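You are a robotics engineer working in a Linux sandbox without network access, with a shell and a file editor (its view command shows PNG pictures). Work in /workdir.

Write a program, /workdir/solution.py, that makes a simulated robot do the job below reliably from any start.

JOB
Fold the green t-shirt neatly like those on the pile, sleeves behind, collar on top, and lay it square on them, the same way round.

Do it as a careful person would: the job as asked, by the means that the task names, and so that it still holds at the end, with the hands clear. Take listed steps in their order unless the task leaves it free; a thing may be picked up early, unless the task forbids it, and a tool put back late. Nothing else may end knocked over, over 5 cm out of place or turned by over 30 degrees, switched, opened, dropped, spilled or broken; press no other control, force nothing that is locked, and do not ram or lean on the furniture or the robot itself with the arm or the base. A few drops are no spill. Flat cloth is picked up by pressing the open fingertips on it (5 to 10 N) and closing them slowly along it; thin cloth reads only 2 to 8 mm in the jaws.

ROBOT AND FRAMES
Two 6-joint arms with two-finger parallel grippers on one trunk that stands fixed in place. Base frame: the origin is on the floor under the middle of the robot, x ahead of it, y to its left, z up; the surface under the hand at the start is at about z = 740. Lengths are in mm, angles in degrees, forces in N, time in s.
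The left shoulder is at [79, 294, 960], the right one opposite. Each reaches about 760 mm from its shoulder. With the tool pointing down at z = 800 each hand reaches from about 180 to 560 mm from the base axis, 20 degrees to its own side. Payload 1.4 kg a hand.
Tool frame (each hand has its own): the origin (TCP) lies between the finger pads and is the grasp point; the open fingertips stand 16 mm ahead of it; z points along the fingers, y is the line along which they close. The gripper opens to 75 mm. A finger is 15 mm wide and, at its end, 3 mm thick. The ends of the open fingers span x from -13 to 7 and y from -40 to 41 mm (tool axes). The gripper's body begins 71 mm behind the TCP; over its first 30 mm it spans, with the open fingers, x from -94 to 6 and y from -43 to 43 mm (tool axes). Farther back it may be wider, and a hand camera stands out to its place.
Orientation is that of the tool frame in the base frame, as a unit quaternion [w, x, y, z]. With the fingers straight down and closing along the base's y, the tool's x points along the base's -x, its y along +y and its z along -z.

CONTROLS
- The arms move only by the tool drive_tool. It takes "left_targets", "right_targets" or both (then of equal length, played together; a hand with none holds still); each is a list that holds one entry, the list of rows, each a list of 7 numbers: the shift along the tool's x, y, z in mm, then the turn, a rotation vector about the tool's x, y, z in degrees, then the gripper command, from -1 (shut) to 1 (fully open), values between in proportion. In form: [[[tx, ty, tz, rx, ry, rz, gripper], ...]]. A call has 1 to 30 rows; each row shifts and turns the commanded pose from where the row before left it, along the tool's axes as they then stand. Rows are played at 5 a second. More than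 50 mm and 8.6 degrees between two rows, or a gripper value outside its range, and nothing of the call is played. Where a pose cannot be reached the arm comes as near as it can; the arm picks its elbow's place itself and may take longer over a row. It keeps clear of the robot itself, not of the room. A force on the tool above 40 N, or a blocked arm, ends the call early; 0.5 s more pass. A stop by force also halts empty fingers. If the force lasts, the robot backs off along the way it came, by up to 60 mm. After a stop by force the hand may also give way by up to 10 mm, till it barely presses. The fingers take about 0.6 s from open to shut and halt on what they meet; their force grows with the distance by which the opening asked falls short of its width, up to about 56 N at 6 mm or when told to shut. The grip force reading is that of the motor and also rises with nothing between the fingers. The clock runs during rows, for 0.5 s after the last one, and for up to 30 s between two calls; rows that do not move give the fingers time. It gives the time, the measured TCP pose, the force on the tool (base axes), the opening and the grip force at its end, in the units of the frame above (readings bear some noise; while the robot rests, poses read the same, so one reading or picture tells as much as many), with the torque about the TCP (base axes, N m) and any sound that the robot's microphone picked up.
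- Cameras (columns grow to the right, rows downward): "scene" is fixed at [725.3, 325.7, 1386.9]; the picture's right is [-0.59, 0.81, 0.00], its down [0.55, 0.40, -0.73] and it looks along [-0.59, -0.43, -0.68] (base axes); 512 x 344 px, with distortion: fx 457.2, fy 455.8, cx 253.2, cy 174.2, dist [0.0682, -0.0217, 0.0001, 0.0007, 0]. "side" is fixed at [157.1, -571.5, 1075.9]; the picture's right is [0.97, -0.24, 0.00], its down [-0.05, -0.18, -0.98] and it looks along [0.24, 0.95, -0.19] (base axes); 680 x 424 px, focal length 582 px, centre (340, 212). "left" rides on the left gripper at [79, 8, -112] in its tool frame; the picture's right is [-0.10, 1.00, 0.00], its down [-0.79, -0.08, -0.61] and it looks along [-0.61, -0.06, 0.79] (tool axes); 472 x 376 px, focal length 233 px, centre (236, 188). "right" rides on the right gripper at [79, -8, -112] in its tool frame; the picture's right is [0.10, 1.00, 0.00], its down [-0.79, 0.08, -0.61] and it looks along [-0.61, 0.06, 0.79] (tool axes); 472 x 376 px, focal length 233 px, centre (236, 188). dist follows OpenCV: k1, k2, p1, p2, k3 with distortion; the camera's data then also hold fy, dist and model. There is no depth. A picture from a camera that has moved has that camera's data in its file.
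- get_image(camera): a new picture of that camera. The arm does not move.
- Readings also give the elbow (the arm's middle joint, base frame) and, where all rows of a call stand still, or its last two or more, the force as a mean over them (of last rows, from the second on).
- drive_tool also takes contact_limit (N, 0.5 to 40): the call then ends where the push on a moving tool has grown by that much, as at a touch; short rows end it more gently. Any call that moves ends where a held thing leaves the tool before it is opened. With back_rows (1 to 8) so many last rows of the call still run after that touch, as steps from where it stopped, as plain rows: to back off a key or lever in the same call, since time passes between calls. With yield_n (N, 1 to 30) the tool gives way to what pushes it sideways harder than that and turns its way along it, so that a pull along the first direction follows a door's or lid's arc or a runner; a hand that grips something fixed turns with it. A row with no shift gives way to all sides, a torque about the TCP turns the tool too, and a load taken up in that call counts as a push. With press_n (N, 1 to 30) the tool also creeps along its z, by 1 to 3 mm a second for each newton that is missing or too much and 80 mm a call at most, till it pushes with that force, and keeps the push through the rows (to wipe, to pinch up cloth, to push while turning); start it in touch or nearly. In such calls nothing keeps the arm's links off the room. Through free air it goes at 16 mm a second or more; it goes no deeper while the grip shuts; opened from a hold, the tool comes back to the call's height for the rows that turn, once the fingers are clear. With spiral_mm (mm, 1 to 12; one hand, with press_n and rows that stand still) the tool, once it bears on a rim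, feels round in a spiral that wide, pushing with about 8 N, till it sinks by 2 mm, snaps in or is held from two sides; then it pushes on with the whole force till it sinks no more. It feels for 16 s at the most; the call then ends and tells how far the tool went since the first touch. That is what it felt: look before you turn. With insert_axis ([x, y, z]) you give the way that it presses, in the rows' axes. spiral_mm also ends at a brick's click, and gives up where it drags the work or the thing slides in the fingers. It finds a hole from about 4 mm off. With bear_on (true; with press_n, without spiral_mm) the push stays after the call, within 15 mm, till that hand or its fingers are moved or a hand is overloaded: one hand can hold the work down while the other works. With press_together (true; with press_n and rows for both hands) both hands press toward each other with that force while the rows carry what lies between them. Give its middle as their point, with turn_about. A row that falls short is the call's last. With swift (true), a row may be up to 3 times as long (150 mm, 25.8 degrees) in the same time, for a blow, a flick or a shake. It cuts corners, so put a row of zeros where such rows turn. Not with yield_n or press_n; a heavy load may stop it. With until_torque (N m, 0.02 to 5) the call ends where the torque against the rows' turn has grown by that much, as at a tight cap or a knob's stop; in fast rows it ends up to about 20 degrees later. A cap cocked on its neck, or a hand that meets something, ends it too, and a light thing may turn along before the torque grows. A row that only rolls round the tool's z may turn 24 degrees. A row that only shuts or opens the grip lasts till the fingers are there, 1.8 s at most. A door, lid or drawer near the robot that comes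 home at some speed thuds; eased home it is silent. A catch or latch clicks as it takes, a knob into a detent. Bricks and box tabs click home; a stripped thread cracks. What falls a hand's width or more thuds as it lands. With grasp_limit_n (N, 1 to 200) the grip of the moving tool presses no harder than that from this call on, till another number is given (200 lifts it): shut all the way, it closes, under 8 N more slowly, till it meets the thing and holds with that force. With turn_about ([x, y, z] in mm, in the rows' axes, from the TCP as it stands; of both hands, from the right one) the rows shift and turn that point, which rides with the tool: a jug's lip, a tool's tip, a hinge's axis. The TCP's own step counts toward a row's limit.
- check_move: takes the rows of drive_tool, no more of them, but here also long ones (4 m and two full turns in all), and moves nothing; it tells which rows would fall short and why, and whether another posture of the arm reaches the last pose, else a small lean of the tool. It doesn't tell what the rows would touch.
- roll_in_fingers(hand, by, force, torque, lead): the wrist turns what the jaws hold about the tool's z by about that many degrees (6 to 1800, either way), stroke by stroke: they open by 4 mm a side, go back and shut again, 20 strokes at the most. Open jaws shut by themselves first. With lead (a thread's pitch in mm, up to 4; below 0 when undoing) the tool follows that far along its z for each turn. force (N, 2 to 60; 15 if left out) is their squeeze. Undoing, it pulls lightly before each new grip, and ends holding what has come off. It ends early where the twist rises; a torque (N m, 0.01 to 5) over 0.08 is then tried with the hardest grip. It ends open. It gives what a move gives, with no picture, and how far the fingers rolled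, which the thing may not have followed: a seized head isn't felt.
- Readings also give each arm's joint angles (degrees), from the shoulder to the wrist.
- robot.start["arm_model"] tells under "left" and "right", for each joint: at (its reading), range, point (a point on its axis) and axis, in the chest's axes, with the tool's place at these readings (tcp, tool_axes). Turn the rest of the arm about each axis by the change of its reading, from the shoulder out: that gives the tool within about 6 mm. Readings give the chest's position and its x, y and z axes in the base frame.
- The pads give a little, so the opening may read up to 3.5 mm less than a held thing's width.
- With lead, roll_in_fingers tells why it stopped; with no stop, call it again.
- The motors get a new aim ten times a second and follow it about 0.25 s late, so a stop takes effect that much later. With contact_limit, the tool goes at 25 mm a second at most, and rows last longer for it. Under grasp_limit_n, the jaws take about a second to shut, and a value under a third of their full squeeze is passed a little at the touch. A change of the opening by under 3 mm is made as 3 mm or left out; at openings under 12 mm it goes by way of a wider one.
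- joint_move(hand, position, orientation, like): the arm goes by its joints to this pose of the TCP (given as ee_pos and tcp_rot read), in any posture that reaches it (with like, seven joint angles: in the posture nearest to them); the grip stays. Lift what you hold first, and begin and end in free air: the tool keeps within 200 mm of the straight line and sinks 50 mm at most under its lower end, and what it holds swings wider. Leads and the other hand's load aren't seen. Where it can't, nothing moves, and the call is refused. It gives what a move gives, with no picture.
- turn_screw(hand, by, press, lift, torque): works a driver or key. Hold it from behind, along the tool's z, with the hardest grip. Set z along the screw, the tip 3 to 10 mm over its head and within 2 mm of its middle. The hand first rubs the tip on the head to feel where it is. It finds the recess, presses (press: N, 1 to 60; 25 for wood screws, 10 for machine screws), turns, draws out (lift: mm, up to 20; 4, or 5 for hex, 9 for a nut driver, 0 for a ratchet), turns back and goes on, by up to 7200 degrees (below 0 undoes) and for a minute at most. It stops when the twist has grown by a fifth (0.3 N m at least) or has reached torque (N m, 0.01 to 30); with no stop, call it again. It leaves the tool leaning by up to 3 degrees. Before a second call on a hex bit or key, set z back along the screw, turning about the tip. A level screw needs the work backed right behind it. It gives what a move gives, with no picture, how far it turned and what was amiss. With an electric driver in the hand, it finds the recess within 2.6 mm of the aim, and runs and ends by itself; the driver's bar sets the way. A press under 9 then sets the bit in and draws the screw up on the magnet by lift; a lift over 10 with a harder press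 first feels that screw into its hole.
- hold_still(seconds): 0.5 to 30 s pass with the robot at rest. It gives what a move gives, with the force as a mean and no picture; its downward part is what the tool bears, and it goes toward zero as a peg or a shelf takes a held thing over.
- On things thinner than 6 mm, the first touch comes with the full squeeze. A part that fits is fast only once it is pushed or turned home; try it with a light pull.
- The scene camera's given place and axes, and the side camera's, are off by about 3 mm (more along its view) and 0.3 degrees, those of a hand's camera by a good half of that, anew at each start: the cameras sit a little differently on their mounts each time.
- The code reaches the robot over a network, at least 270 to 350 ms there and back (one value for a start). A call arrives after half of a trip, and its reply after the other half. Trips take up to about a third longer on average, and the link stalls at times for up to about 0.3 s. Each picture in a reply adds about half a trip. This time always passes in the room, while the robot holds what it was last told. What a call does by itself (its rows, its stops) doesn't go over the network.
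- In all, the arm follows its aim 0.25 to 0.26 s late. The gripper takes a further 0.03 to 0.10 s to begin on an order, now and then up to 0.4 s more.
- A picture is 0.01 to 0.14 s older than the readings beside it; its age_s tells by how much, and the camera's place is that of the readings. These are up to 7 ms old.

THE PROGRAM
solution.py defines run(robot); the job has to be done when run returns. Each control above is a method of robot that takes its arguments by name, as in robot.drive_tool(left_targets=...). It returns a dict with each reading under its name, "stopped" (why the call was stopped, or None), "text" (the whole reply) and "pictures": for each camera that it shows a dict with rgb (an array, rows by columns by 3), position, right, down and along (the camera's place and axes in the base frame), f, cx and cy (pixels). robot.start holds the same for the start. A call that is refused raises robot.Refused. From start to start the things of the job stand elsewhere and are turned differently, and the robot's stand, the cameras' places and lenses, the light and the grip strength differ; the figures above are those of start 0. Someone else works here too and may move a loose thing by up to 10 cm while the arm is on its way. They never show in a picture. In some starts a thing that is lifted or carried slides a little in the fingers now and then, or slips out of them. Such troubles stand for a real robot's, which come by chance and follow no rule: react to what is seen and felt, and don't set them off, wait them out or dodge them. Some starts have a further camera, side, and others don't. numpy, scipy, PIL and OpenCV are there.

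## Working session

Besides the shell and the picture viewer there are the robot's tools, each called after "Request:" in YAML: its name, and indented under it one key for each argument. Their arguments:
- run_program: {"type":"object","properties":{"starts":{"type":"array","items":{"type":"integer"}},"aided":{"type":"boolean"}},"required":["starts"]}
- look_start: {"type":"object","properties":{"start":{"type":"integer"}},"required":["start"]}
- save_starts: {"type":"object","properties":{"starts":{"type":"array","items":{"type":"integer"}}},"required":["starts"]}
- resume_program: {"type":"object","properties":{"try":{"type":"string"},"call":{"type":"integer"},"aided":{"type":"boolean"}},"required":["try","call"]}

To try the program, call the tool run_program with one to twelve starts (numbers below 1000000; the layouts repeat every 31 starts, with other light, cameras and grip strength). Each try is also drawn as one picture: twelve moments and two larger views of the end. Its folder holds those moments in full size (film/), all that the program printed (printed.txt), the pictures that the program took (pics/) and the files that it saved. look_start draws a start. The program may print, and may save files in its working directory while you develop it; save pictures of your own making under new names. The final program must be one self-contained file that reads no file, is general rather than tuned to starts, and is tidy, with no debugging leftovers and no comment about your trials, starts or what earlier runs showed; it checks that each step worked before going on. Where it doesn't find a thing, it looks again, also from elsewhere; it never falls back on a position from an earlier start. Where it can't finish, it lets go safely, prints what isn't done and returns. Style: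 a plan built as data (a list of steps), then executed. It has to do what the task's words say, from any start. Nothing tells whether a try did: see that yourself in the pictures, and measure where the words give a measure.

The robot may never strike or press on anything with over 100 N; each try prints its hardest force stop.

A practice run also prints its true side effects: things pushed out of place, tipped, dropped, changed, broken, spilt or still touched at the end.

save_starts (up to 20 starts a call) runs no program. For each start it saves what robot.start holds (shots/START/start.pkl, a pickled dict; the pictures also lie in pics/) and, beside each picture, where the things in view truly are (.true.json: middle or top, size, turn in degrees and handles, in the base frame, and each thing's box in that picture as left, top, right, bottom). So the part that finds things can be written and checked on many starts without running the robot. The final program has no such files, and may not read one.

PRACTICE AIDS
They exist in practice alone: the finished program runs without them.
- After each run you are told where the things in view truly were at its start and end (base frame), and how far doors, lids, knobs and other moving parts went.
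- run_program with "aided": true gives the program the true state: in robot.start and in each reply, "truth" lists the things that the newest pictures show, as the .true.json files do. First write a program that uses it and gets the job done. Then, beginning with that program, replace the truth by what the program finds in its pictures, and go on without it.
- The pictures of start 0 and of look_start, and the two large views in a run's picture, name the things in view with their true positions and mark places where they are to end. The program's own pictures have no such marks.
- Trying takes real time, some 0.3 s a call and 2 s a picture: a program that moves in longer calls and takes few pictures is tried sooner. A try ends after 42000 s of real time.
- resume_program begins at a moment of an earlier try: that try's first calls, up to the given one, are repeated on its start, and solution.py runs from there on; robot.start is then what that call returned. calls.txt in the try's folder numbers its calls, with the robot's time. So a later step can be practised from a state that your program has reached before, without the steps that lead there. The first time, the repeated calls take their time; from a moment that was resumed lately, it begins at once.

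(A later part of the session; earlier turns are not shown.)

```bash
cd /workdir && ls && wc -l src/*.py && cat src/h_job.py
```

```text
__pycache__
exp
layouts.pkl
old
pics
runs
shapes.pkl
shots
solution.py
src
start0
tools
v
  143 src/a_kin.py
  250 src/c_eyes.py
  197 src/d_arms.py
  157 src/dev.py
  201 src/e_cloth.py
  187 src/f_hands.py
  124 src/g_routes.py
  347 src/h_job.py
   56 src/i_plan.py
 1662 total


# ---------------------------------------------------------------- the job

SURVEY = [[0, 0, 80, 80, 90, 0], [0, 20, 60, 84, 75, -90], [0, 0, 80, 84, 120, -90], [0, 20, 110, 45, 115, -80],
          [-10, 35, 80, 50, 90, 20], [0, 15, 90, 70, 90, 30], [-20, 10, 70, 84, 90, 60], [0, 0, 80, 84, 90, 90],
          [0, 0, 80, 84, 70, 90], [20, 10, 70, 84, 74, 110]]
SWEEP = [{"right": [-50, 0, 95, 84, 80, 100]}, {"right": [-55, 25, 55, 84, 85, 35]}] + [
    {"left": [l, 22, 58, 84, 66, 90 + l], "right": [r, 22, 58, 84, 66, 90 + r]}
    for l, r in ((14, -50), (-8, -30), (-30, -8), (-50, 14))]
ELSEWHERE = [{h: q for h in HANDS}
             for q in ([-20, 5, 75, 84, 90, 0], [0, 5, 75, 84, 90, 90], [18, 10, 70, 84, 72, 108])]

INSET = 33.                 # the hands hold the cross fold this far inside its ends
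# The way of the hands over the pile as they trail the left flap onto it and then fold the shirt over the flap:
# the rear hand's place to the left of the pile's middle, its height over the top, and the skew of the hands' line.
HANGING = [(130, 490, 11), (-35, 480, 14)]
TRAILING = [(-35, 430, 14), (5, 367, 12), (40, 329, 10), (75, 317, 9), (187, 300, 8), (222, 276, 7.2)]
FOLDING = [(152, 239, 6), (55, 173, 4), (-30, 90, 3), (-95, 36, 2), (-110, 20, 2)]


class Job:
    def __init__(self, robot):
        self.rig = Rig(robot.start)
        self.hands = Hands(robot, self.rig)
        self.views, self.thorough = None, False
        self.pile = self.home = self.staging = self.half = None
        self.pile_z = TABLE_Z + 39

    # ------------------------------------------------------------ looking

    def pictures(self, postures):
        views = []
        for goals in postures:
            self.hands.must(self.hands.posture(goals))
            views += [self.hands.look(h) for h in goals]
        return views

    def top(self, z=TABLE_Z + 3):
        """The table from above; it is looked at anew if anything may have changed."""
        if self.views is None:
            self.views = self.pictures(SWEEP + (ELSEWHERE if self.thorough else []))
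        return TopView(self.views, self.rig.table, z)

    def see_pile(self):
        cloth = self.top(self.pile_z).cloth
        if self.half:
            cloth = cloth & ~footprint(self.half.blob.rim)
        try:
            self.pile = find_pile(cloth, self.pile)
        except Again:
            if not (self.pile and self.pile.still_in(cloth)):
                raise
        return self.pile

    def shirt_in(self, top):
        found = patches(top.cloth & ~footprint(self.pile.outline(16)))
        if not found or found[0].area < 50000:
            raise Again("the shirt is not in sight")
        return found[0]

    def see_shirt(self):
        self.see_pile()
        return self.shirt_in(self.top())

    def read_shirt(self, blob, collar, z):
        """Finds the lettering on a shirt; if no picture shows all of it, a hand goes to look from right above."""
        sign = self.top(z).print_on(blob.mask)
        if len(sign) < 60:
            raise Again("the shirt does not lie face up")
        sign = np.median(sign, axis=0)
        readings = [line for line in (read_lettering(v, sign, z) for v in self.views) if line]
        if not readings:
            spot = sign - 52 * compass(collar)
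            hand = "left" if spot[1] > 0 else "right"
            out = heading(spot - shoulder(hand)[:2])
            yaw = out + wrap(collar - out, 180)
            self.hands.park(*HANDS)
            self.hands.hover({hand: (spot - 15 * compass(yaw), tool(yaw))}, 1., z + 270)
            self.views.append(self.hands.look(hand))
            readings = [read_lettering(self.views[-1], sign, z)]
        if not readings[0]:
            raise Again("the shirt's lettering was not made out")
        return Shirt(blob, readings)

    def approach(self, grasps, opening, z=TABLE_Z + 3, height=20.):
        """Hovers over the places of a grasp and checks there that the cloth still lies as it was seen."""
        before, self.views = self.top(z), None
        idle = [h for h in HANDS if h not in grasps]
        if idle:
            self.hands.park(*idle)
        self.hands.hover(grasps, opening, z + 102)
        hand, (xy, _) = next(iter(grasps.items()))
        view = self.hands.look(hand)
        now = TopView([view], self.rig.table, z)
        changed = before.cloth & ~now.cloth | now.cloth & ~before.covers(view.pose[0] - z * UP, height)
        changed &= now.seen & before.seen & footprint(Frame(xy, 0).box(340, 340))
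        if z < TABLE_Z + 10:
            changed &= ~footprint(self.pile.outline(70))
        elif self.half:
            changed &= self.half.blob.field > 70
        if cv2.erode(np.uint8(changed), disc(6)).sum() > 60:
            raise Again("the cloth has been moved")

    # ------------------------------------------------------------ moving the pile

    def shift_pile(self, goal):
        """Slides the pile to a spot; a short way first, as its top shirt may set off alone."""
        pile = self.see_pile()
        left = pile.local(goal.origin)[1]
        self.slide(pile, Frame(pile.at(0, np.sign(left) * np.clip(abs(left) / 2, 35, 70)), pile.heading))
        self.square_up()
        for _ in range(3):
            self.slide(self.see_pile(), goal)
            self.square_up()
            if np.linalg.norm(self.see_pile().origin - goal.origin) < 45:
                return
        raise Trouble("the pile does not follow the hand")

    def slide(self, pile, goal):
        """Takes the pile along under the open fingertips."""
        hands = self.hands
        # The soft arm trails its aim, in place and in turn.
        beyond = [*goal.origin + 22 * unit(goal.origin - pile.origin) - [14, 0],
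                  goal.heading + .35 * (goal.heading - pile.heading)]
        way = np.linspace([*pile.origin, pile.heading], beyond, 7)
        for lean in range(0, 50, 5):
            axes = [tool(deg, lean) for deg in way[:, 2]]
            if min(slack("right", *tips_at(w[:2], self.pile_z + dz, R)[:2])
                   for w, R in zip(way, axes) for dz in (-28, 40)) > 3:
                break
        self.approach({"right": (pile.origin, axes[0])}, 1., self.pile_z)
        self.home = self.home or pile
        for z in np.arange(self.pile_z - 2, TABLE_Z - 20, -12):
            hands.must(hands.move({"right": [tips_at(pile.origin, dz, axes[0]) for dz in (z + 12, z)]}, 25.))
            if hands.tips("right")[2] - z > 18:
                break
        self.pile_z, self.pile = hands.tips("right")[2], pile.placed(goal)
        hands.must(hands.move({"right": [tips_at(w[:2], self.pile_z - 26, R) for w, R in zip(way, axes)]}, 22.))
        here, R = hands.tips("right")[:2], hands.at("right")[1]
        hands.must(hands.move({"right": [tips_at(here, self.pile_z + dz, R) for dz in (-10, 8, 70)]}))

    def square_up(self):
        """If the pile's top shirt has slid aside on the rest, and a hand reaches that edge, pushes it back flush."""
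        pile = self.see_pile()
        shear = pile.width - self.home.width
        if shear > 14:
            sign = self.top(self.pile_z).print_on(footprint(pile.outline()))
            side = -1 if pile.local(sign)[:, 1].sum() < 0 else 1
            top_shirt = Frame(pile.at(0, side * shear / 2), pile.heading + 90 * (1 - side))
            push = way_of_push(top_shirt, self.home.width, 0, shear + 15)
            if push:
                self.push(*push)

    def push(self, hand, opening, way):
        halfway = way[len(way) // 2][0]
        turned = halfway.heading - way[0][0].heading
        self.views, self.pile = None, self.pile.placed(Frame(halfway.origin, self.pile.heading + turned))
        self.hands.push(hand, opening, way, self.pile_z + 90)

    # ------------------------------------------------------------ steps

    def calibrate(self):
        views = self.pictures([{h: q for h in HANDS} for q in SURVEY] + (ELSEWHERE if self.thorough else []))
        self.views = self.pictures(SWEEP)
        if self.rig.fit(views + self.views + [self.hands.look("scene")]) < .55:
            raise Again("the table's edges were not made out")

    def make_room(self):
        """Slides the pile aside if it stands where the heap has to be drawn to."""
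        shift, shoulder_at = plan_drag(Heap(self.see_shirt()), self.pile, self.rig.table[0])
        if reach("right", shoulder_at) > PINCH_REACH + 5 or np.linalg.norm(shift) < TUG - 15:
            room = self.pile.outline()[:, 1].min() - self.rig.table[2]
            self.shift_pile(Frame(self.pile.at(0, -min(room - 20, 130)), self.pile.heading))

    def draw_heap_near(self):
        """Drags the heap by its tip, once in any case."""
        for least in (TUG, 0):
            heap = Heap(self.see_shirt())
            shift, _ = plan_drag(heap, self.pile, self.rig.table[0], least)
            if np.linalg.norm(shift) < 25 or not least and reach("right", heap.shoulder) < PINCH_REACH:
                break
            xy = heap.tip + 20 * compass(heap.axis)
            grasp = {"right": (xy, pinch_axes("right", xy, heap.axis - 76))}
            self.approach(grasp, .8, height=60.)
            self.hands.pinch(grasp)
            self.hands.haul({"right": [(*xy, 774), (*(xy + shift + 12 * unit(shift)), 774)]})
            self.hands.release("right")
        if reach("right", Heap(self.see_shirt()).shoulder) > FULL_REACH:
            raise Again("the heap's shoulder is out of reach")

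    def spread(self):
        """Hangs the shirt by one side, from shoulder and hem, and lays it out face up."""
        hands, heap = self.hands, Heap(self.see_shirt())
        xy = Frame(heap.shoulder, heap.shoulder_out).at(-20, -18)
        grasp = {"right": (xy, pinch_axes("right", xy, heap.shoulder_out))}
        twist = {"right": wrap(yaw_of(grasp["right"][1]) - heap.shoulder_out, 180)}
        self.approach(grasp, .6, height=60.)
        hands.pinch(grasp)

        def hem_grasp(corner):
            inside = corner - 22 * compass(heap.hem_out)
            return {"left": (inside, pinch_axes("left", inside, heap.hem_out - 180))}

        grasp = hem_grasp(heap.hem)
        aside = plan_aside(hands.aim("right"), heap, grasp["left"])
        hands.haul({"right": [(*xy, 816), aside]})
        hands.hover(grasp, .3)
        close_up = patches(TopView([hands.look("left")], self.rig.table).cloth)
        if close_up and abs(close_up[0].outside(heap.hem[None])[0]) < 25:
            grasp = hem_grasp(close_up[0].extreme(heap.hem_out, heap.hem, 35))
        twist["left"] = wrap(yaw_of(grasp["left"][1]) - heap.hem_out, 180)
        hands.pinch(grasp)

        y = max(self.pile.outline()[:, 1].max() + 375, min(90, self.rig.table[3] - 350))
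        hands.haul({"right": [(aside[0], aside[1] - 40, 965), (420, y - 245, 1036, twist["right"])],
                    "left": [(*grasp["left"][0], 835), (420, y + 245, 1036, twist["left"])]})
        span = hands.stretch((420, y, 1036), 570, 720, twist) + 5
        hands.haul_pair([(392, y, 1284), (287, y, 1272)], span, twist)
        hands.haul_pair([(280, y, 1188), (385, y, 1066), (588, y, 867), (690, y, 810), (738, y, 795)], span, twist)
        hands.release(*HANDS)

    def see_body(self):
        body = self.read_shirt(self.see_shirt(), -90, TABLE_Z + 5)
        if (abs(wrap(body.heading + 90)) > 30 or body.room(0, 0, 180) < HEM - 70
                or min(body.room(CREASE, 0, deg) for deg in (90, -90)) < SIDE):
            raise Again("the shirt does not lie spread out")
        return body

    def straighten(self):
        """Slides the spread shirt nearer by its near side; that pulls it square and rolls its far side out."""
        hands, body = self.hands, self.see_body()
        corner = body.blob.extreme(body.heading - 135, body.at(-HEM, -SEAM), 150)
        places = {"left": corner + spin(body.heading) @ [45, 26],
                  "right": body.at(min(150, body.room(0, 25 - SEAM, 0) - 45), 20 - SEAM)}
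        grasps = {h: (xy, pinch_axes(h, xy, 0, 360)) for h, xy in places.items()}
        self.approach(grasps, .3)
        x = max(NEAREST_X, self.rig.table[0] + 18)
        hands.wipe(grasps, {h: (x, xy[1] + SIGN[h] * 10) for h, xy in places.items()})

    def fold_across(self):
        """Lifts the shirt by its middle, so that the hem falls behind, and lays it down with the collar away."""
        hands, body = self.hands, self.see_body()
        self.staging = plan_staging(self.home or self.pile, self.rig.table)
        fold = halved_at(self.staging, self.rig.table[0])
        near = body.at(CREASE, INSET - min(body.room(CREASE, 0, -90), SEAM))
        wanted = min(body.room(CREASE, 0, 90), SEAM) - INSET
        far = next(xy for xy in (body.at(CREASE, wanted - less) for less in range(0, 400, 5))
                   if reach("left", xy) < PINCH_REACH + 20)
        grasps = {h: (xy, pinch_axes(h, xy, body.heading + 90, 360)) for h, xy in (("right", near), ("left", far))}
        twist = {h: yaw_of(R) - body.heading for h, (_, R) in grasps.items()}
        self.approach({"right": grasps["right"]}, .6)
        hands.pinch({"right": grasps["right"]}, 2.4)
        hands.join("left", grasps["left"], .6, least=2.4)

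        middle, span = (near + far) / 2, np.linalg.norm(far - near)
        raised = (445, middle[1], 890, body.heading + 22)
        hands.haul_pair([(*middle, 785, body.heading + 3), raised], span + 10, twist)
        span = hands.stretch(raised, span + 30, span + 120, twist)

        def over_fold(ahead, z):
            return (*fold.at(ahead, span / 2 + INSET - SEAM - 15), z, fold.heading)

        hands.haul_pair([(455, 140, 1050, -55), (490, 170, 1130, -38), (560, 200, 1160, -22), over_fold(375, 1160)],
                        span, twist)
        hands.haul_pair([over_fold(340, 1078), over_fold(60, 792), over_fold(20, 762)], span, twist)
        hands.release(*HANDS, opening=0.)

    def see_half(self):
        half = self.read_shirt(self.see_shirt(), self.staging.heading, TABLE_Z + 9)
        if abs(wrap(half.heading)) > 50 or max(abs(half.room(0, left, 180) + CREASE) for left in (-SIDE, 0)) > 45:
            raise Again("the shirt does not lie folded in half")
        self.half = half

    def fetch_pile(self):
        self.shift_pile(self.staging)

    def fold_sides(self):
        """Lifts the halved shirt by its right fold line, so that flap and sleeve fall behind,
        lays its left flap on the pile and folds the rest over it."""
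        self.see_half()
        hands, pile, half = self.hands, self.pile, self.half
        below, beside_neck = half.room(0, -SIDE, 180), .7 * half.neck() - SIDE
        over_hem = np.clip(HEM - 2 * below - 34, SHOULDER - 22, half.room(0, beside_neck, 0) - 25)
        places = {"left": half.at(16 - below, -SIDE), "right": half.at(over_hem, beside_neck)}
        grasps = {h: (xy, pinch_axes(h, xy, half.heading, 360)) for h, xy in places.items()}
        twist = {h: yaw_of(R) - half.heading - 90 for h, (_, R) in grasps.items()}
        self.approach({"left": grasps["left"]}, 1.)
        hands.pinch({"left": grasps["left"]}, 4.5)
        hands.join("right", grasps["right"], 1., least=4.5, onward=-8 * compass(half.heading))
        self.half = None

        middle, span = (places["left"] + places["right"]) / 2, np.linalg.norm(places["left"] - places["right"])
        raised = (410, middle[1] + 20, 935, half.heading + 85)
        hands.haul_pair([(*middle, 805, half.heading + 90), raised], span + 5, twist)
        span = hands.stretch(raised, span + 25, span + 110, twist) - 4
        back = 14 - (below + PEAK) / 2

        def over_pile(left, height, skew):
            line = min(pile.heading - skew, -10 - skew if skew > 10 else 90)        # high up, the arms need more room
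            return (*(pile.at(back, left) + span / 2 * compass(line)), self.pile_z + height, line + 90)

        hands.haul_pair([(405, middle[1], 1195, half.heading + 85)] + [over_pile(*way) for way in HANGING], span, twist)
        for stretch in (TRAILING, FOLDING):
            hands.haul_pair([over_pile(*way) for way in stretch], span, twist, 30.)
        self.pile_z += 14
        hands.release(*HANDS)

    def smooth(self):
        """Strokes out the tuft that the left hand's pinch leaves at the rear corner."""
        pile, self.views = self.pile, None
        self.hands.park("left")
        self.hands.stroke("right", pile.at(-135, -60), pile.at(-135, -155), self.pile_z + 13, tool(pile.heading - 90))

    def see_stack(self):
        pile, top = self.pile, self.top(self.pile_z)
        stack = next(blob for blob in patches(top.cloth) if blob.outside(pile.origin[None])[0] < 0)
        self.see_pile()
        shirt = self.read_shirt(stack, pile.heading, self.pile_z + 11)
        if (np.percentile(outside_box(stack.rim, pile, pile.length, pile.width), 97) > 32
                or abs(wrap(shirt.heading - pile.heading)) > 12 or abs(pile.local(shirt.origin)[1]) > 30):
            raise Again("the shirt does not lie square on the pile")

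    def return_pile(self):
        """Pushes the pile back to its place by its left edge, in stages with a look after each."""
        for _ in range(10 if self.home else 0):
            push = plan_push(self.see_pile(), self.home)
            if not push:
                break
            self.push(*push)

    def see_home(self):
        if self.home:
            pile = self.see_pile()
            if np.linalg.norm(pile.origin - self.home.origin) > 45 or abs(wrap(pile.heading - self.home.heading)) > 27:
                raise Again("the pile stands off its place")
            if pile.width > self.home.width + 36:
                raise Again("the pile's shirts have slid apart")

    def let_go(self):
        """Lays down whatever is still held, and takes both hands away."""
        hands = self.hands
        hands.lay_down(self.pile_z + 50)
        low = [h for h in HANDS if hands.at(h)[0][2] < self.pile_z + 50]
        if low:
            hands.carry({h: [hands.tips(h) + 25 * UP, hands.tips(h) + 110 * UP] for h in low}, grip=1.)
        hands.park(*HANDS)
```

```bash
cd /workdir && cat src/i_plan.py && cat tools/rear.py && cat tools/build.sh
```

```text
# ---------------------------------------------------------------- the plan

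# Each step: what it is for, how it is done, and how it is checked.
PLAN = [
    ("calibrate arms and cameras on the table's edges", Job.calibrate, Job.see_shirt),
    ("make room beside the heap", Job.make_room, None),
    ("bring the heap within reach", Job.draw_heap_near, None),
    ("spread the shirt out", Job.spread, Job.see_body),
    ("pull it straight", Job.straighten, Job.see_body),
    ("fold the hem behind", Job.fold_across, Job.see_half),
    ("bring the pile within reach", Job.fetch_pile, None),
    ("fold the sides and sleeves behind, onto the pile", Job.fold_sides, None),
    ("smooth it", Job.smooth, Job.see_stack),
]
# Each of these lists is begun even when the one before has broken off.
RESTORING = [
    ("free the hands", Job.let_go, None),
    ("put the pile back in its place", Job.return_pile, Job.see_home),
]
LEAVING = [
    ("take the hands away", Job.let_go, None),
]


def attempt(job, action):
    """Runs an action; if it asks for a new look, it gets one from more places, twice at most."""
    for retry in range(3):
        try:
            return action(job)
        except Again:
            if retry == 2:
                raise
            job.let_go()
            job.views, job.thorough = None, True


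def execute(job, steps):
    """Returns True if every step was done and passed its check."""
    for k, (_, *actions) in enumerate(steps):
        try:
            for action in filter(None, actions):
                job.thorough = False
                attempt(job, action)
        except (Trouble, job.hands.robot.Refused) as trouble:
            print("Not done: %s (%s)." % ("; ".join(step[0] for step in steps[k:]), trouble))
            job.views = None
            return False
    return True


def run(robot):
    job = Job(robot)
    if all([execute(job, steps) for steps in (PLAN, RESTORING, LEAVING)]):
        print("The shirt is folded and lies on the pile.")
import sys,re,glob,os,pickle; sys.path.insert(0,'/workdir/tools'); from post import *
from scipy import ndimage as ndi
globals().update({k:G[k] for k in 'Frame TopView patches find_pile outside_box read_lettering wrap Shirt footprint Blob spin'.split()})
def ext(c,F,a,l,da,dl):
    t=np.arange(100,260.); P=F.origin+np.c_[a+da*t,l+dl*t]@spin(F.heading).T; v=ndi.map_coordinates(c*1.,[(960-P[:,0])/2,(760-P[:,1])/2],order=1); return 100+int(np.argmax(v<.5))
def outline(c,F): return np.array([ext(c,F,0,l,-1,0) for l in(110,0,-110)]+[max(ext(c,F,0,l,1,0) for l in R) for R in (range(110,135,4),range(40,105,3),range(-105,-40,3),range(-135,-110,4))]+[ext(c,F,a,0,0,-1) for a in(-130,110)])
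def one(d):
    f=d+'/rear.pkl'
    if os.path.exists(f): return pickle.load(open(f,'rb'))
    r={}
    if os.path.exists(d+'/log.txt'):
        L=open(d+'/log.txt').read(); s=L[L.index('== fold_sides'):]; fr=lambda m:Frame((int(m[1]),int(m[2])),float(m[3]))
        P=fr(re.search(r'pile \[(\d+), (-?\d+)\] (\S+)',s)); line=fr(re.search(r'shirt \[(\d+), (-?\d+)\] (\S+)',s)); text=fr(re.search(r'shirt \[(\d+), (-?\d+)\] (\S+)',s[s.index('== smooth'):]))
        rig=G['Rig'].__new__(G['Rig']); rig.__dict__.update(pickle.load(open(d+'/rig.pkl','rb'))); np.save(d+'/rigx.npy',rig.x)
        z=np.load(sorted(glob.glob(d+'/top*_fetch_pile.npz'))[-1]); bare=z['cloth']; stack=np.load(sorted(glob.glob(d+'/top*_smooth.npz'))[-1])['cloth']
        rig,S=open_run(d); V=[g for c,g in S if c==z['calls'][0]][0]()
        H=re.findall(r'\| l \[(.*?)\] l(\d+).*?g(\S+) \| r \[(.*?)\] l(\d+)',s[s.index('# span'):])[:3]
        r['hands']=[[*P.local(np.array(eval(h[0]))[:2]),eval(h[0])[2]-eval(h[3])[2],*P.local(np.array(eval(h[3]))[:2])] for h in H]; r['span']=int(re.search(r'# span (\d+)',s)[1]); r['gap']=float(H[0][2])
        r['pinch']=[eval(m) for m in re.findall(r"pinched \[\('\w+', \[.*?\], -?\d+, (\[.*?\])",s)]
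    else:
        rig,S=open_run(d); n=int(re.search(r'(\d+) c\d+ stack',open(d+'/post.txt').read())[1]); V=S[n-1][1](); W=S[n][1]()
        bare=TopView(V,rig.table,776).cloth; P=find_pile(bare&footprint(Frame((460,-200),0).box(520,420))); ts=TopView(W,rig.table,790); stack=ts.cloth
        F=sorted(glob.glob(d+'/pics/*.png')); F=[f for f in F if '/000_' not in f]; calls=[int(l.split()[0]) for l in open(d+'/calls.txt') if 'get_image' in l]
        def letters(V,c,z,mask):
            f=F[calls.index(c)+10]; sign=np.median(TopView(V,rig.table,z).print_on(mask),0)
            R=[x for x in (read_lettering(v,sign,z) for v in V+[rig.view(f[:-4].split('_')[-1],load(f))]) if x]; return R[0] if R else None
        line=letters(V,S[n-1][0],749,~footprint(P.outline(60))); text=letters(W,S[n][0],801,stack) or letters(S[n+1][1](),calls[calls.index(S[n+1][0])+6],801,stack)
    h=Shirt(patches(TopView(V,rig.table).cloth&~footprint(P.box(385,312)))[0],[line])
    r.update(pile=[*P.origin,P.heading],back=[h.room(0,l,180) for l in(-133,0,133)],neck=h.neck(),over=outline(stack,P)-outline(bare,P),text=[*P.local(text.origin),wrap(text.heading-P.heading)] if text else [np.nan]*3,half=h.heading,
             front=[h.room(0,l,0) for l in (.7*h.neck()-133,133)])
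    pickle.dump(r,open(f,'wb')); return r
if __name__=='__main__':
    R=lambda x:str(np.round(np.nan_to_num(x,nan=999)).astype(int).tolist()).replace(' ','')
    for d in sys.argv[1:]:
        r=one(d); print(d[-12:-9],d[-3:],'P',R(r['pile']),'back',R(r['back']),'n',r['neck'],'fr',R(r['front']),'OVER',R(r['over'][:3]),R(r['over'][3:7]),R(r['over'][7:]),'text',R(r['text']),*(['sp',r['span'],R(r['hands'][1]),R(r['hands'][2][0]),R(r['pinch'])] if 'span' in r else []),flush=True)
#!/bin/bash
# build.sh final | build.sh 'python lines for the dev build' [exp file]
cd /workdir
if [ "$1" = final ]; then cat src/[a-z]_*.py > solution.py; else (cat src/[a-z]_*.py src/dev.py; echo "$1"; [ -n "$2" ] && cat "$2") > solution.py; fi
python3 -m py_compile solution.py
```

```bash
cd /workdir && python3 tools/rear.py $(ls -d runs/*/rear.pkl | xargs -n1 dirname) && cat src/e_cloth.py
```

```text
048 753 P [470,-191,-11] back [98,91,79] n -26 fr [227,245] OVER [10,-6,-8] [-15,-21,-15,-12] [2,-4] text [-87,-1,6] sp 299 [-161,225,-4,113,175] -162 [[0,0],[10,5]]
048 754 P [488,-195,-10] back [97,94,87] n -6 fr [234,242] OVER [4,-8,0] [-16,-19,-24,-12] [20,23] text [-86,-38,2] sp 280 [-162,226,-7,95,178] -164 [[-2,-4],[9,14]]
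048 755 P [473,-208,-13] back [97,96,93] n -4 fr [238,241] OVER [8,0,-12] [-10,-21,-22,-21] [5,-4] text [-81,-2,3] sp 283 [-166,226,0,92,181] -162 [[4,2],[7,7]]
048 761 P [511,-194,-13] back [104,96,86] n -4 fr [240,246] OVER [4,-4,-4] [-18,-20,-21,-25] [10,-6] text [-80,-4,2] sp 273 [-169,221,5,78,180] -166 [[-1,0],[8,6]]
048 762 P [490,-214,-3] back [96,91,82] n -10 fr [244,248] OVER [17,2,-4] [-18,-15,-11,-6] [0,-10] text [-91,-5,4] sp 284 [-166,220,2,93,180] -162 [[0,-2],[9,8]]
048 766 P [462,-211,-10] back [100,94,87] n -6 fr [234,247] OVER [4,-14,-12] [-6,-12,-3,-4] [2,-2] text [-75,-5,3] sp 291 [-165,224,2,97,182] -164 [[-4,-5],[5,4]]
048 772 P [442,-215,-14] back [102,99,88] n -26 fr [223,238] OVER [22,2,-10] [-4,-21,-11,-19] [5,-2] text [-93,2,6] sp 295 [-168,222,1,106,177] -164 [[-1,-2],[6,2]]
048 774 P [488,-199,-10] back [97,96,90] n -10 fr [234,240] OVER [13,-2,-4] [-15,-23,-18,-22] [6,2] text [-90,1,3] sp 280 [-160,229,-3,96,177] -164 [[-1,1],[7,11]]
051 751 P [466,-195,-9] back [101,107,100] n -20 fr [224,237] OVER [14,2,-1] [-5,-8,-5,-10] [8,8] text [-79,-6,3] sp 283 [-166,234,2,95,179] -161 [[-1,1],[9,6]]
051 757 P [455,-186,-5] back [99,106,101] n -20 fr [225,225] OVER [20,4,6] [-17,-18,-22,-16] [10,-2] text [-90,-4,-1] sp 283 [-163,235,2,93,176] -162 [[1,-1],[9,9]]
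051 758 P [428,-176,-7] back [95,93,87] n -8 fr [240,246] OVER [0,-14,-14] [-2,-9,-7,-8] [0,-2] text [-77,-1,4] sp 287 [-164,231,3,98,177] -158 [[0,0],[7,9]]
051 763 P [416,-183,-12] back [92,92,85] n -16 fr [237,246] OVER [22,-1,-3] [-14,-18,-11,-8] [10,3] text [-91,-7,6] sp 291 [-165,231,3,103,177] -163 [[2,-1],[9,3]]
051 765 P [457,-207,-12] back [98,91,84] n -12 fr [231,250] OVER [14,2,-4] [-18,-25,-21,-13] [8,0] text [-91,-9,3] sp 286 [-164,232,-3,96,179] -165 [[1,-2],[11,5]]
051 769 P [437,-178,-8] back [98,93,85] n -6 fr [239,244] OVER [-2,-14,-12] [-6,-5,-3,4] [12,0] text [-80,-8,2] sp 277 [-162,229,7,90,179] -161 [[-2,-3],[8,6]]
051 770 P [463,-219,-16] back [96,97,97] n -14 fr [230,241] OVER [18,0,-11] [-4,-10,-8,-2] [6,5] text [-79,-4,4] sp 300 [-165,236,-4,112,177] -162 [[-1,-3],[9,5]]
051 773 P [435,-220,-9] back [94,90,86] n -4 fr [236,245] OVER [-3,-3,-13] [-12,-18,-17,-12] [8,0] text [-89,-5,1] sp 289 [-157,233,1,103,178] -158 [[-2,0],[10,7]]
052 775 P [476,-210,-3] back [104,97,89] n 2 fr [241,245] OVER [14,4,6] [22,8,11,7] [2,-2] text [-78,-1,0]
052 776 P [440,-184,-13] back [100,96,88] n -2 fr [238,246] OVER [3,-2,0] [22,13,9,8] [6,1] text [-81,-7,2]
052 777 P [447,-216,-11] back [105,104,101] n -10 fr [235,242] OVER [47,25,16] [-7,-7,2,0] [10,-2] text [-94,-8,4]
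052 778 P [442,-172,-12] back [98,93,82] n -4 fr [237,240] OVER [7,8,6] [6,-7,4,-3] [2,-4] text [-88,4,5]
052 779 P [442,-191,-11] back [103,100,96] n -14 fr [234,240] OVER [12,2,-4] [10,5,13,4] [5,1] text [-80,-3,4]
052 780 P [479,-201,-9] back [89,95,101] n -10 fr [234,236] OVER [38,20,11] [-8,-8,-6,-2] [17,0] text [-102,-18,3]
052 781 P [460,-184,-11] back [103,101,94] n -2 fr [232,237] OVER [10,6,8] [11,0,5,5] [8,0] text [-81,-9,2]
052 783 P [443,-171,-12] back [99,98,96] n -10 fr [237,245] OVER [17,0,-4] [-2,-2,11,8] [9,7] text [-83,-12,3]
052 784 P [455,-182,-10] back [99,94,87] n -18 fr [231,236] OVER [-4,-5,0] [27,20,16,10] [2,2] text [-73,6,0]
052 785 P [482,-197,-10] back [96,93,83] n -20 fr [222,241] OVER [22,16,7] [-6,-6,-3,-6] [12,5] text [-92,-7,4]
052 786 P [449,-245,-17] back [90,91,86] n -12 fr [228,243] OVER [16,6,10] [-4,-8,2,5] [19,11] text [-89,-11,1]
052 787 P [505,-207,-14] back [100,103,99] n -6 fr [228,239] OVER [28,16,7] [-2,-8,-3,-10] [5,2] text [-90,5,2]


# ---------------------------------------------------------------- finding the shirts

# A flat t-shirt, from the middle of its lettering: to the side seams, to the hem, up and aside to the collar's peaks.
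SEAM, HEM, PEAK, NECK = 240., 412., 266., 73.


class Frame:
    """A place and a heading on the table; its own coordinates run ahead and to the left."""

    def __init__(self, origin, deg):
        self.origin, self.heading = np.array(origin, float), float(deg)

    def at(self, ahead, left=0.):
        return self.origin + spin(self.heading) @ [ahead, left]

    def local(self, points):
        return (points - self.origin) @ spin(self.heading)

    def box(self, length, width):
        return np.array([self.at(a * length / 2, b * width / 2) for a, b in ((1, 1), (1, -1), (-1, -1), (-1, 1))])


def outside_box(points, frame, length, width):
    """How far points lie outside an oblong; below zero they lie within it."""
    over = np.abs(frame.local(points)) - [length / 2, width / 2]
    return np.linalg.norm(excess(over), axis=-1) + np.minimum(over.max(-1), 0)


class Blob:
    """A patch of cloth in a top view."""

    def __init__(self, mask):
        self.mask = mask
        self.points = TopView.place(np.argwhere(mask)[:, ::-1])
        self.area = len(self.points) * TopView.CELL ** 2
        self.middle = self.points.mean(0)
        rim = max(cv2.findContours(np.uint8(mask), cv2.RETR_EXTERNAL, cv2.CHAIN_APPROX_NONE)[0], key=len)
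        self.rim = TopView.place(rim[:, 0])
        self.field = (ndi.distance_transform_edt(~mask) - ndi.distance_transform_edt(mask) + mask - .5) * TopView.CELL

    def outside(self, points):
        """How far points lie outside the cloth; below zero they lie on it."""
        cells = TopView.cell(points)
        return ndi.map_coordinates(self.field, [cells[..., 1], cells[..., 0]], order=1, mode="nearest")

    def extreme(self, deg, near=None, within=1e9):
        """The rim's farthest point toward a heading, if asked only among those near a place."""
        rim = self.rim if near is None else self.rim[np.linalg.norm(self.rim - near, axis=1) < within]
        if len(rim) == 0:
            raise Again("the cloth is not where it was expected")
        far = rim @ compass(deg)
        return rim[far > far.max() - 1.5].mean(0)

    def long_axis(self):
        return heading(np.linalg.eigh(np.cov(self.points.T))[1][:, 1])


def patches(mask):
    """The patches of a mask that are large enough to be a shirt, the largest first."""
    label, count = ndi.label(mask)
    sizes = np.bincount(label.ravel(), minlength=count + 1)[1:] * TopView.CELL ** 2
    return [Blob(label == i + 1) for i in np.argsort(-sizes) if sizes[i] > 15000]


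def footprint(corners):
    return cv2.fillPoly(np.zeros(TopView.SHAPE, np.uint8), [np.int32(np.round(TopView.cell(corners)))], 1) > 0


class Heap:
    """A dropped shirt: it tapers to a tip, and at its broad end a shoulder and a corner of the hem show."""

    def __init__(self, blob):
        def breadth(deg):
            ahead = blob.points @ compass(deg)
            return np.sum(ahead > ahead.max() - 110)

        pointed = min((blob.long_axis(), blob.long_axis() + 180), key=breadth)
        self.rim, self.tip = blob.rim, blob.extreme(pointed)
        self.axis = heading(blob.middle - self.tip)
        self.shoulder_out, self.hem_out = self.axis - 52, self.axis + 70
        self.shoulder = blob.extreme(self.shoulder_out, blob.middle + 190 * compass(self.axis - 25), 110)
        self.hem = blob.extreme(self.hem_out, blob.middle + 145 * compass(self.axis + 58), 45)


def read_lettering(view, sign, z):
    """The line of white letters under the yellow sign on a shirt's chest, as a frame that heads for the collar;
    None if the picture does not show all of it."""
    near = sign + np.stack(np.mgrid[-140:140, -140:140], -1)
    uv = view.project(np.float32(np.dstack([near, np.full(near.shape[:2], z)])))
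    seen = cv2.remap(np.uint8(view.unblocked()), uv, None, cv2.INTER_NEAREST) > 0
    blue = cv2.remap(np.float32(view.rgb[..., 2]), uv, None, cv2.INTER_LINEAR, borderMode=cv2.BORDER_REPLICATE) + 4
    ink = near[seen & (blue > 1.45 * cv2.morphologyEx(blue, cv2.MORPH_OPEN, disc(15)))]
    if len(ink) < 600:
        return None
    line = max((Frame(sign - below * compass(deg), deg) for deg in range(0, 360, 6) for below in (44, 54, 64)),
               key=lambda frame: np.sum(outside_box(ink[::5], frame, 24, 190) < 0))
    for _ in range(3):
        letters = ink[outside_box(ink, line, 36, 210) < 0]
        if len(letters) < 600:
            return None
        upward = heading(np.linalg.eigh(np.cov(letters.T))[1][:, 0])
        ends = np.percentile(line.local(letters), [1, 99], axis=0)
        line = Frame(line.at(*ends.mean(0)), line.heading + wrap(upward - line.heading, 180))
    whole = seen[outside_box(near, line, 30, 190) < 0].all() and 140 < np.ptp(ends[:, 1]) < 195
    return line if whole else None


class Shirt(Frame):
    """A shirt that lies face up, whole or folded, measured from the middle of its lettering."""

    def __init__(self, blob, readings):
        upward = np.median([compass(line.heading) for line in readings], axis=0)
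        super().__init__(np.median([line.origin for line in readings], axis=0), heading(upward))
        self.blob = blob

    def room(self, ahead, left, deg):
        """How far the cloth goes on from a point of the shirt, toward a heading against the collar's."""
        steps = np.arange(600.)
        beyond = self.blob.outside(self.at(ahead, left) + steps[:, None] * compass(self.heading + deg)) > 0
        return float(steps[beyond.argmax()])

    def neck(self):
        """How far the middle between the collar's two peaks lies to the left of the lettering."""
        def peaked(left):
            return 2 * self.room(0, left, 0) - self.room(0, left - 23, 0) - self.room(0, left + 23, 0)

        return max(range(-36, 17, 2), key=lambda left: peaked(left - NECK) + peaked(left + NECK))


class Oblong(Frame):
    """A folded shirt, or a pile of them: its middle, the heading of its collar, and its measures."""

    def __init__(self, blob, collar):
        super().__init__(blob.middle, collar)
        for band in (30, 10, 5):
            rim = self.local(blob.rim)
            back, front = rim[:, 0].min(), rim[:, 0].max()
            flank = rim[(rim[:, 0] > back + 45) & (rim[:, 0] < front - 65)]
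            self.sides = [self.line(flank[flank[:, 1] * sign > 0], band) for sign in (1, -1)]
            slope, offset = np.mean(self.sides, axis=0)
            rear = rim[(np.abs(rim[:, 1] - offset) < 90) & (rim[:, 0] < 0)]
            back = np.median(rear[:, 0]) if len(rear) else back
            self.origin, self.heading = self.at((back + front) / 2, offset), self.heading + np.degrees(np.arctan(slope))
        self.rim = rim = self.local(blob.rim)
        self.peaks = np.array([self.foremost(*sorted((30 * sign, 120 * sign))) for sign in (1, -1)])
        self.length = float(self.peaks[:, 0].mean() + (front - back) / 2)
        self.width = float(self.sides[0][1] - self.sides[1][1])
        self.neck = float(self.peaks[:, 1].mean())
        self.dip = float(self.peaks[:, 0].mean() - self.foremost(self.neck - 12, self.neck + 12)[0])
        self.fill = blob.area / (self.length * self.width)

    @staticmethod
    def line(points, band):
        if len(points) < 20:
            raise Again("the folded shirt has no straight sides")
        fit = np.polyfit(*points.T, 1)
        for _ in range(4):
            fit = np.polyfit(*points.T, 1, w=1 / np.hypot(1, (np.polyval(fit, points[:, 0]) - points[:, 1]) / band))
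        return fit

    def foremost(self, right, left):
        rim = self.rim[(self.rim[:, 1] > right) & (self.rim[:, 1] < left)]
        if len(rim) == 0:
            raise Again("the folded shirt shows no collar")
        return rim[rim[:, 0] > rim[:, 0].max() - 1.5].mean(0)

    def placed(self, spot):
        """The same thing, expected at another spot."""
        other = copy.copy(self)
        other.origin, other.heading = spot.origin, spot.heading
        return other

    def outline(self, margin=0.):
        return self.box(self.length + 2 * margin, self.width + 2 * margin)

    def still_in(self, cloth):
        """Whether it lies where it lay, though other cloth may now touch it."""
        around = footprint(self.outline(30)) & ~footprint(self.outline(10))
        return cloth[footprint(self.outline(-10))].mean() > .96 and cloth[around].mean() < .3


def find_pile(cloth, last=None):
    """The neatest oblong in a mask, or the one nearest to where it last was; cloth that touches it is cut away."""
    def right_way_round(oblong):
        return -abs(wrap(oblong.heading - last.heading)) if last else oblong.dip - abs(oblong.heading) / 9

    found = []
    for core in patches(cv2.morphologyEx(np.uint8(cloth), cv2.MORPH_OPEN, disc(35)) > 0):
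        (col, row), (a, b), deg = cv2.minAreaRect(np.float32(TopView.cell(core.rim)))
        if abs(wrap(deg + 90 + last.heading, 180)) > 45 if last else b > a:
            a, b, deg = b, a, deg - 90
        frame = Frame(TopView.place((col, row)), -90 - deg)
        if core.area > .85 * a * b * TopView.CELL ** 2:
            blob = patches(cloth & footprint(frame.box(a * TopView.CELL + 50, b * TopView.CELL + 14)))[0]
            found.append(max((Oblong(blob, wrap(frame.heading + flip)) for flip in (0, 180)), key=right_way_round))
    found = [o for o in found if not last or np.linalg.norm(o.origin - last.origin) < 220]
    if not found:
        raise Again("the pile is not in sight")
    return max(found, key=lambda o: -np.linalg.norm(o.origin - last.origin) if last else o.fill)
```

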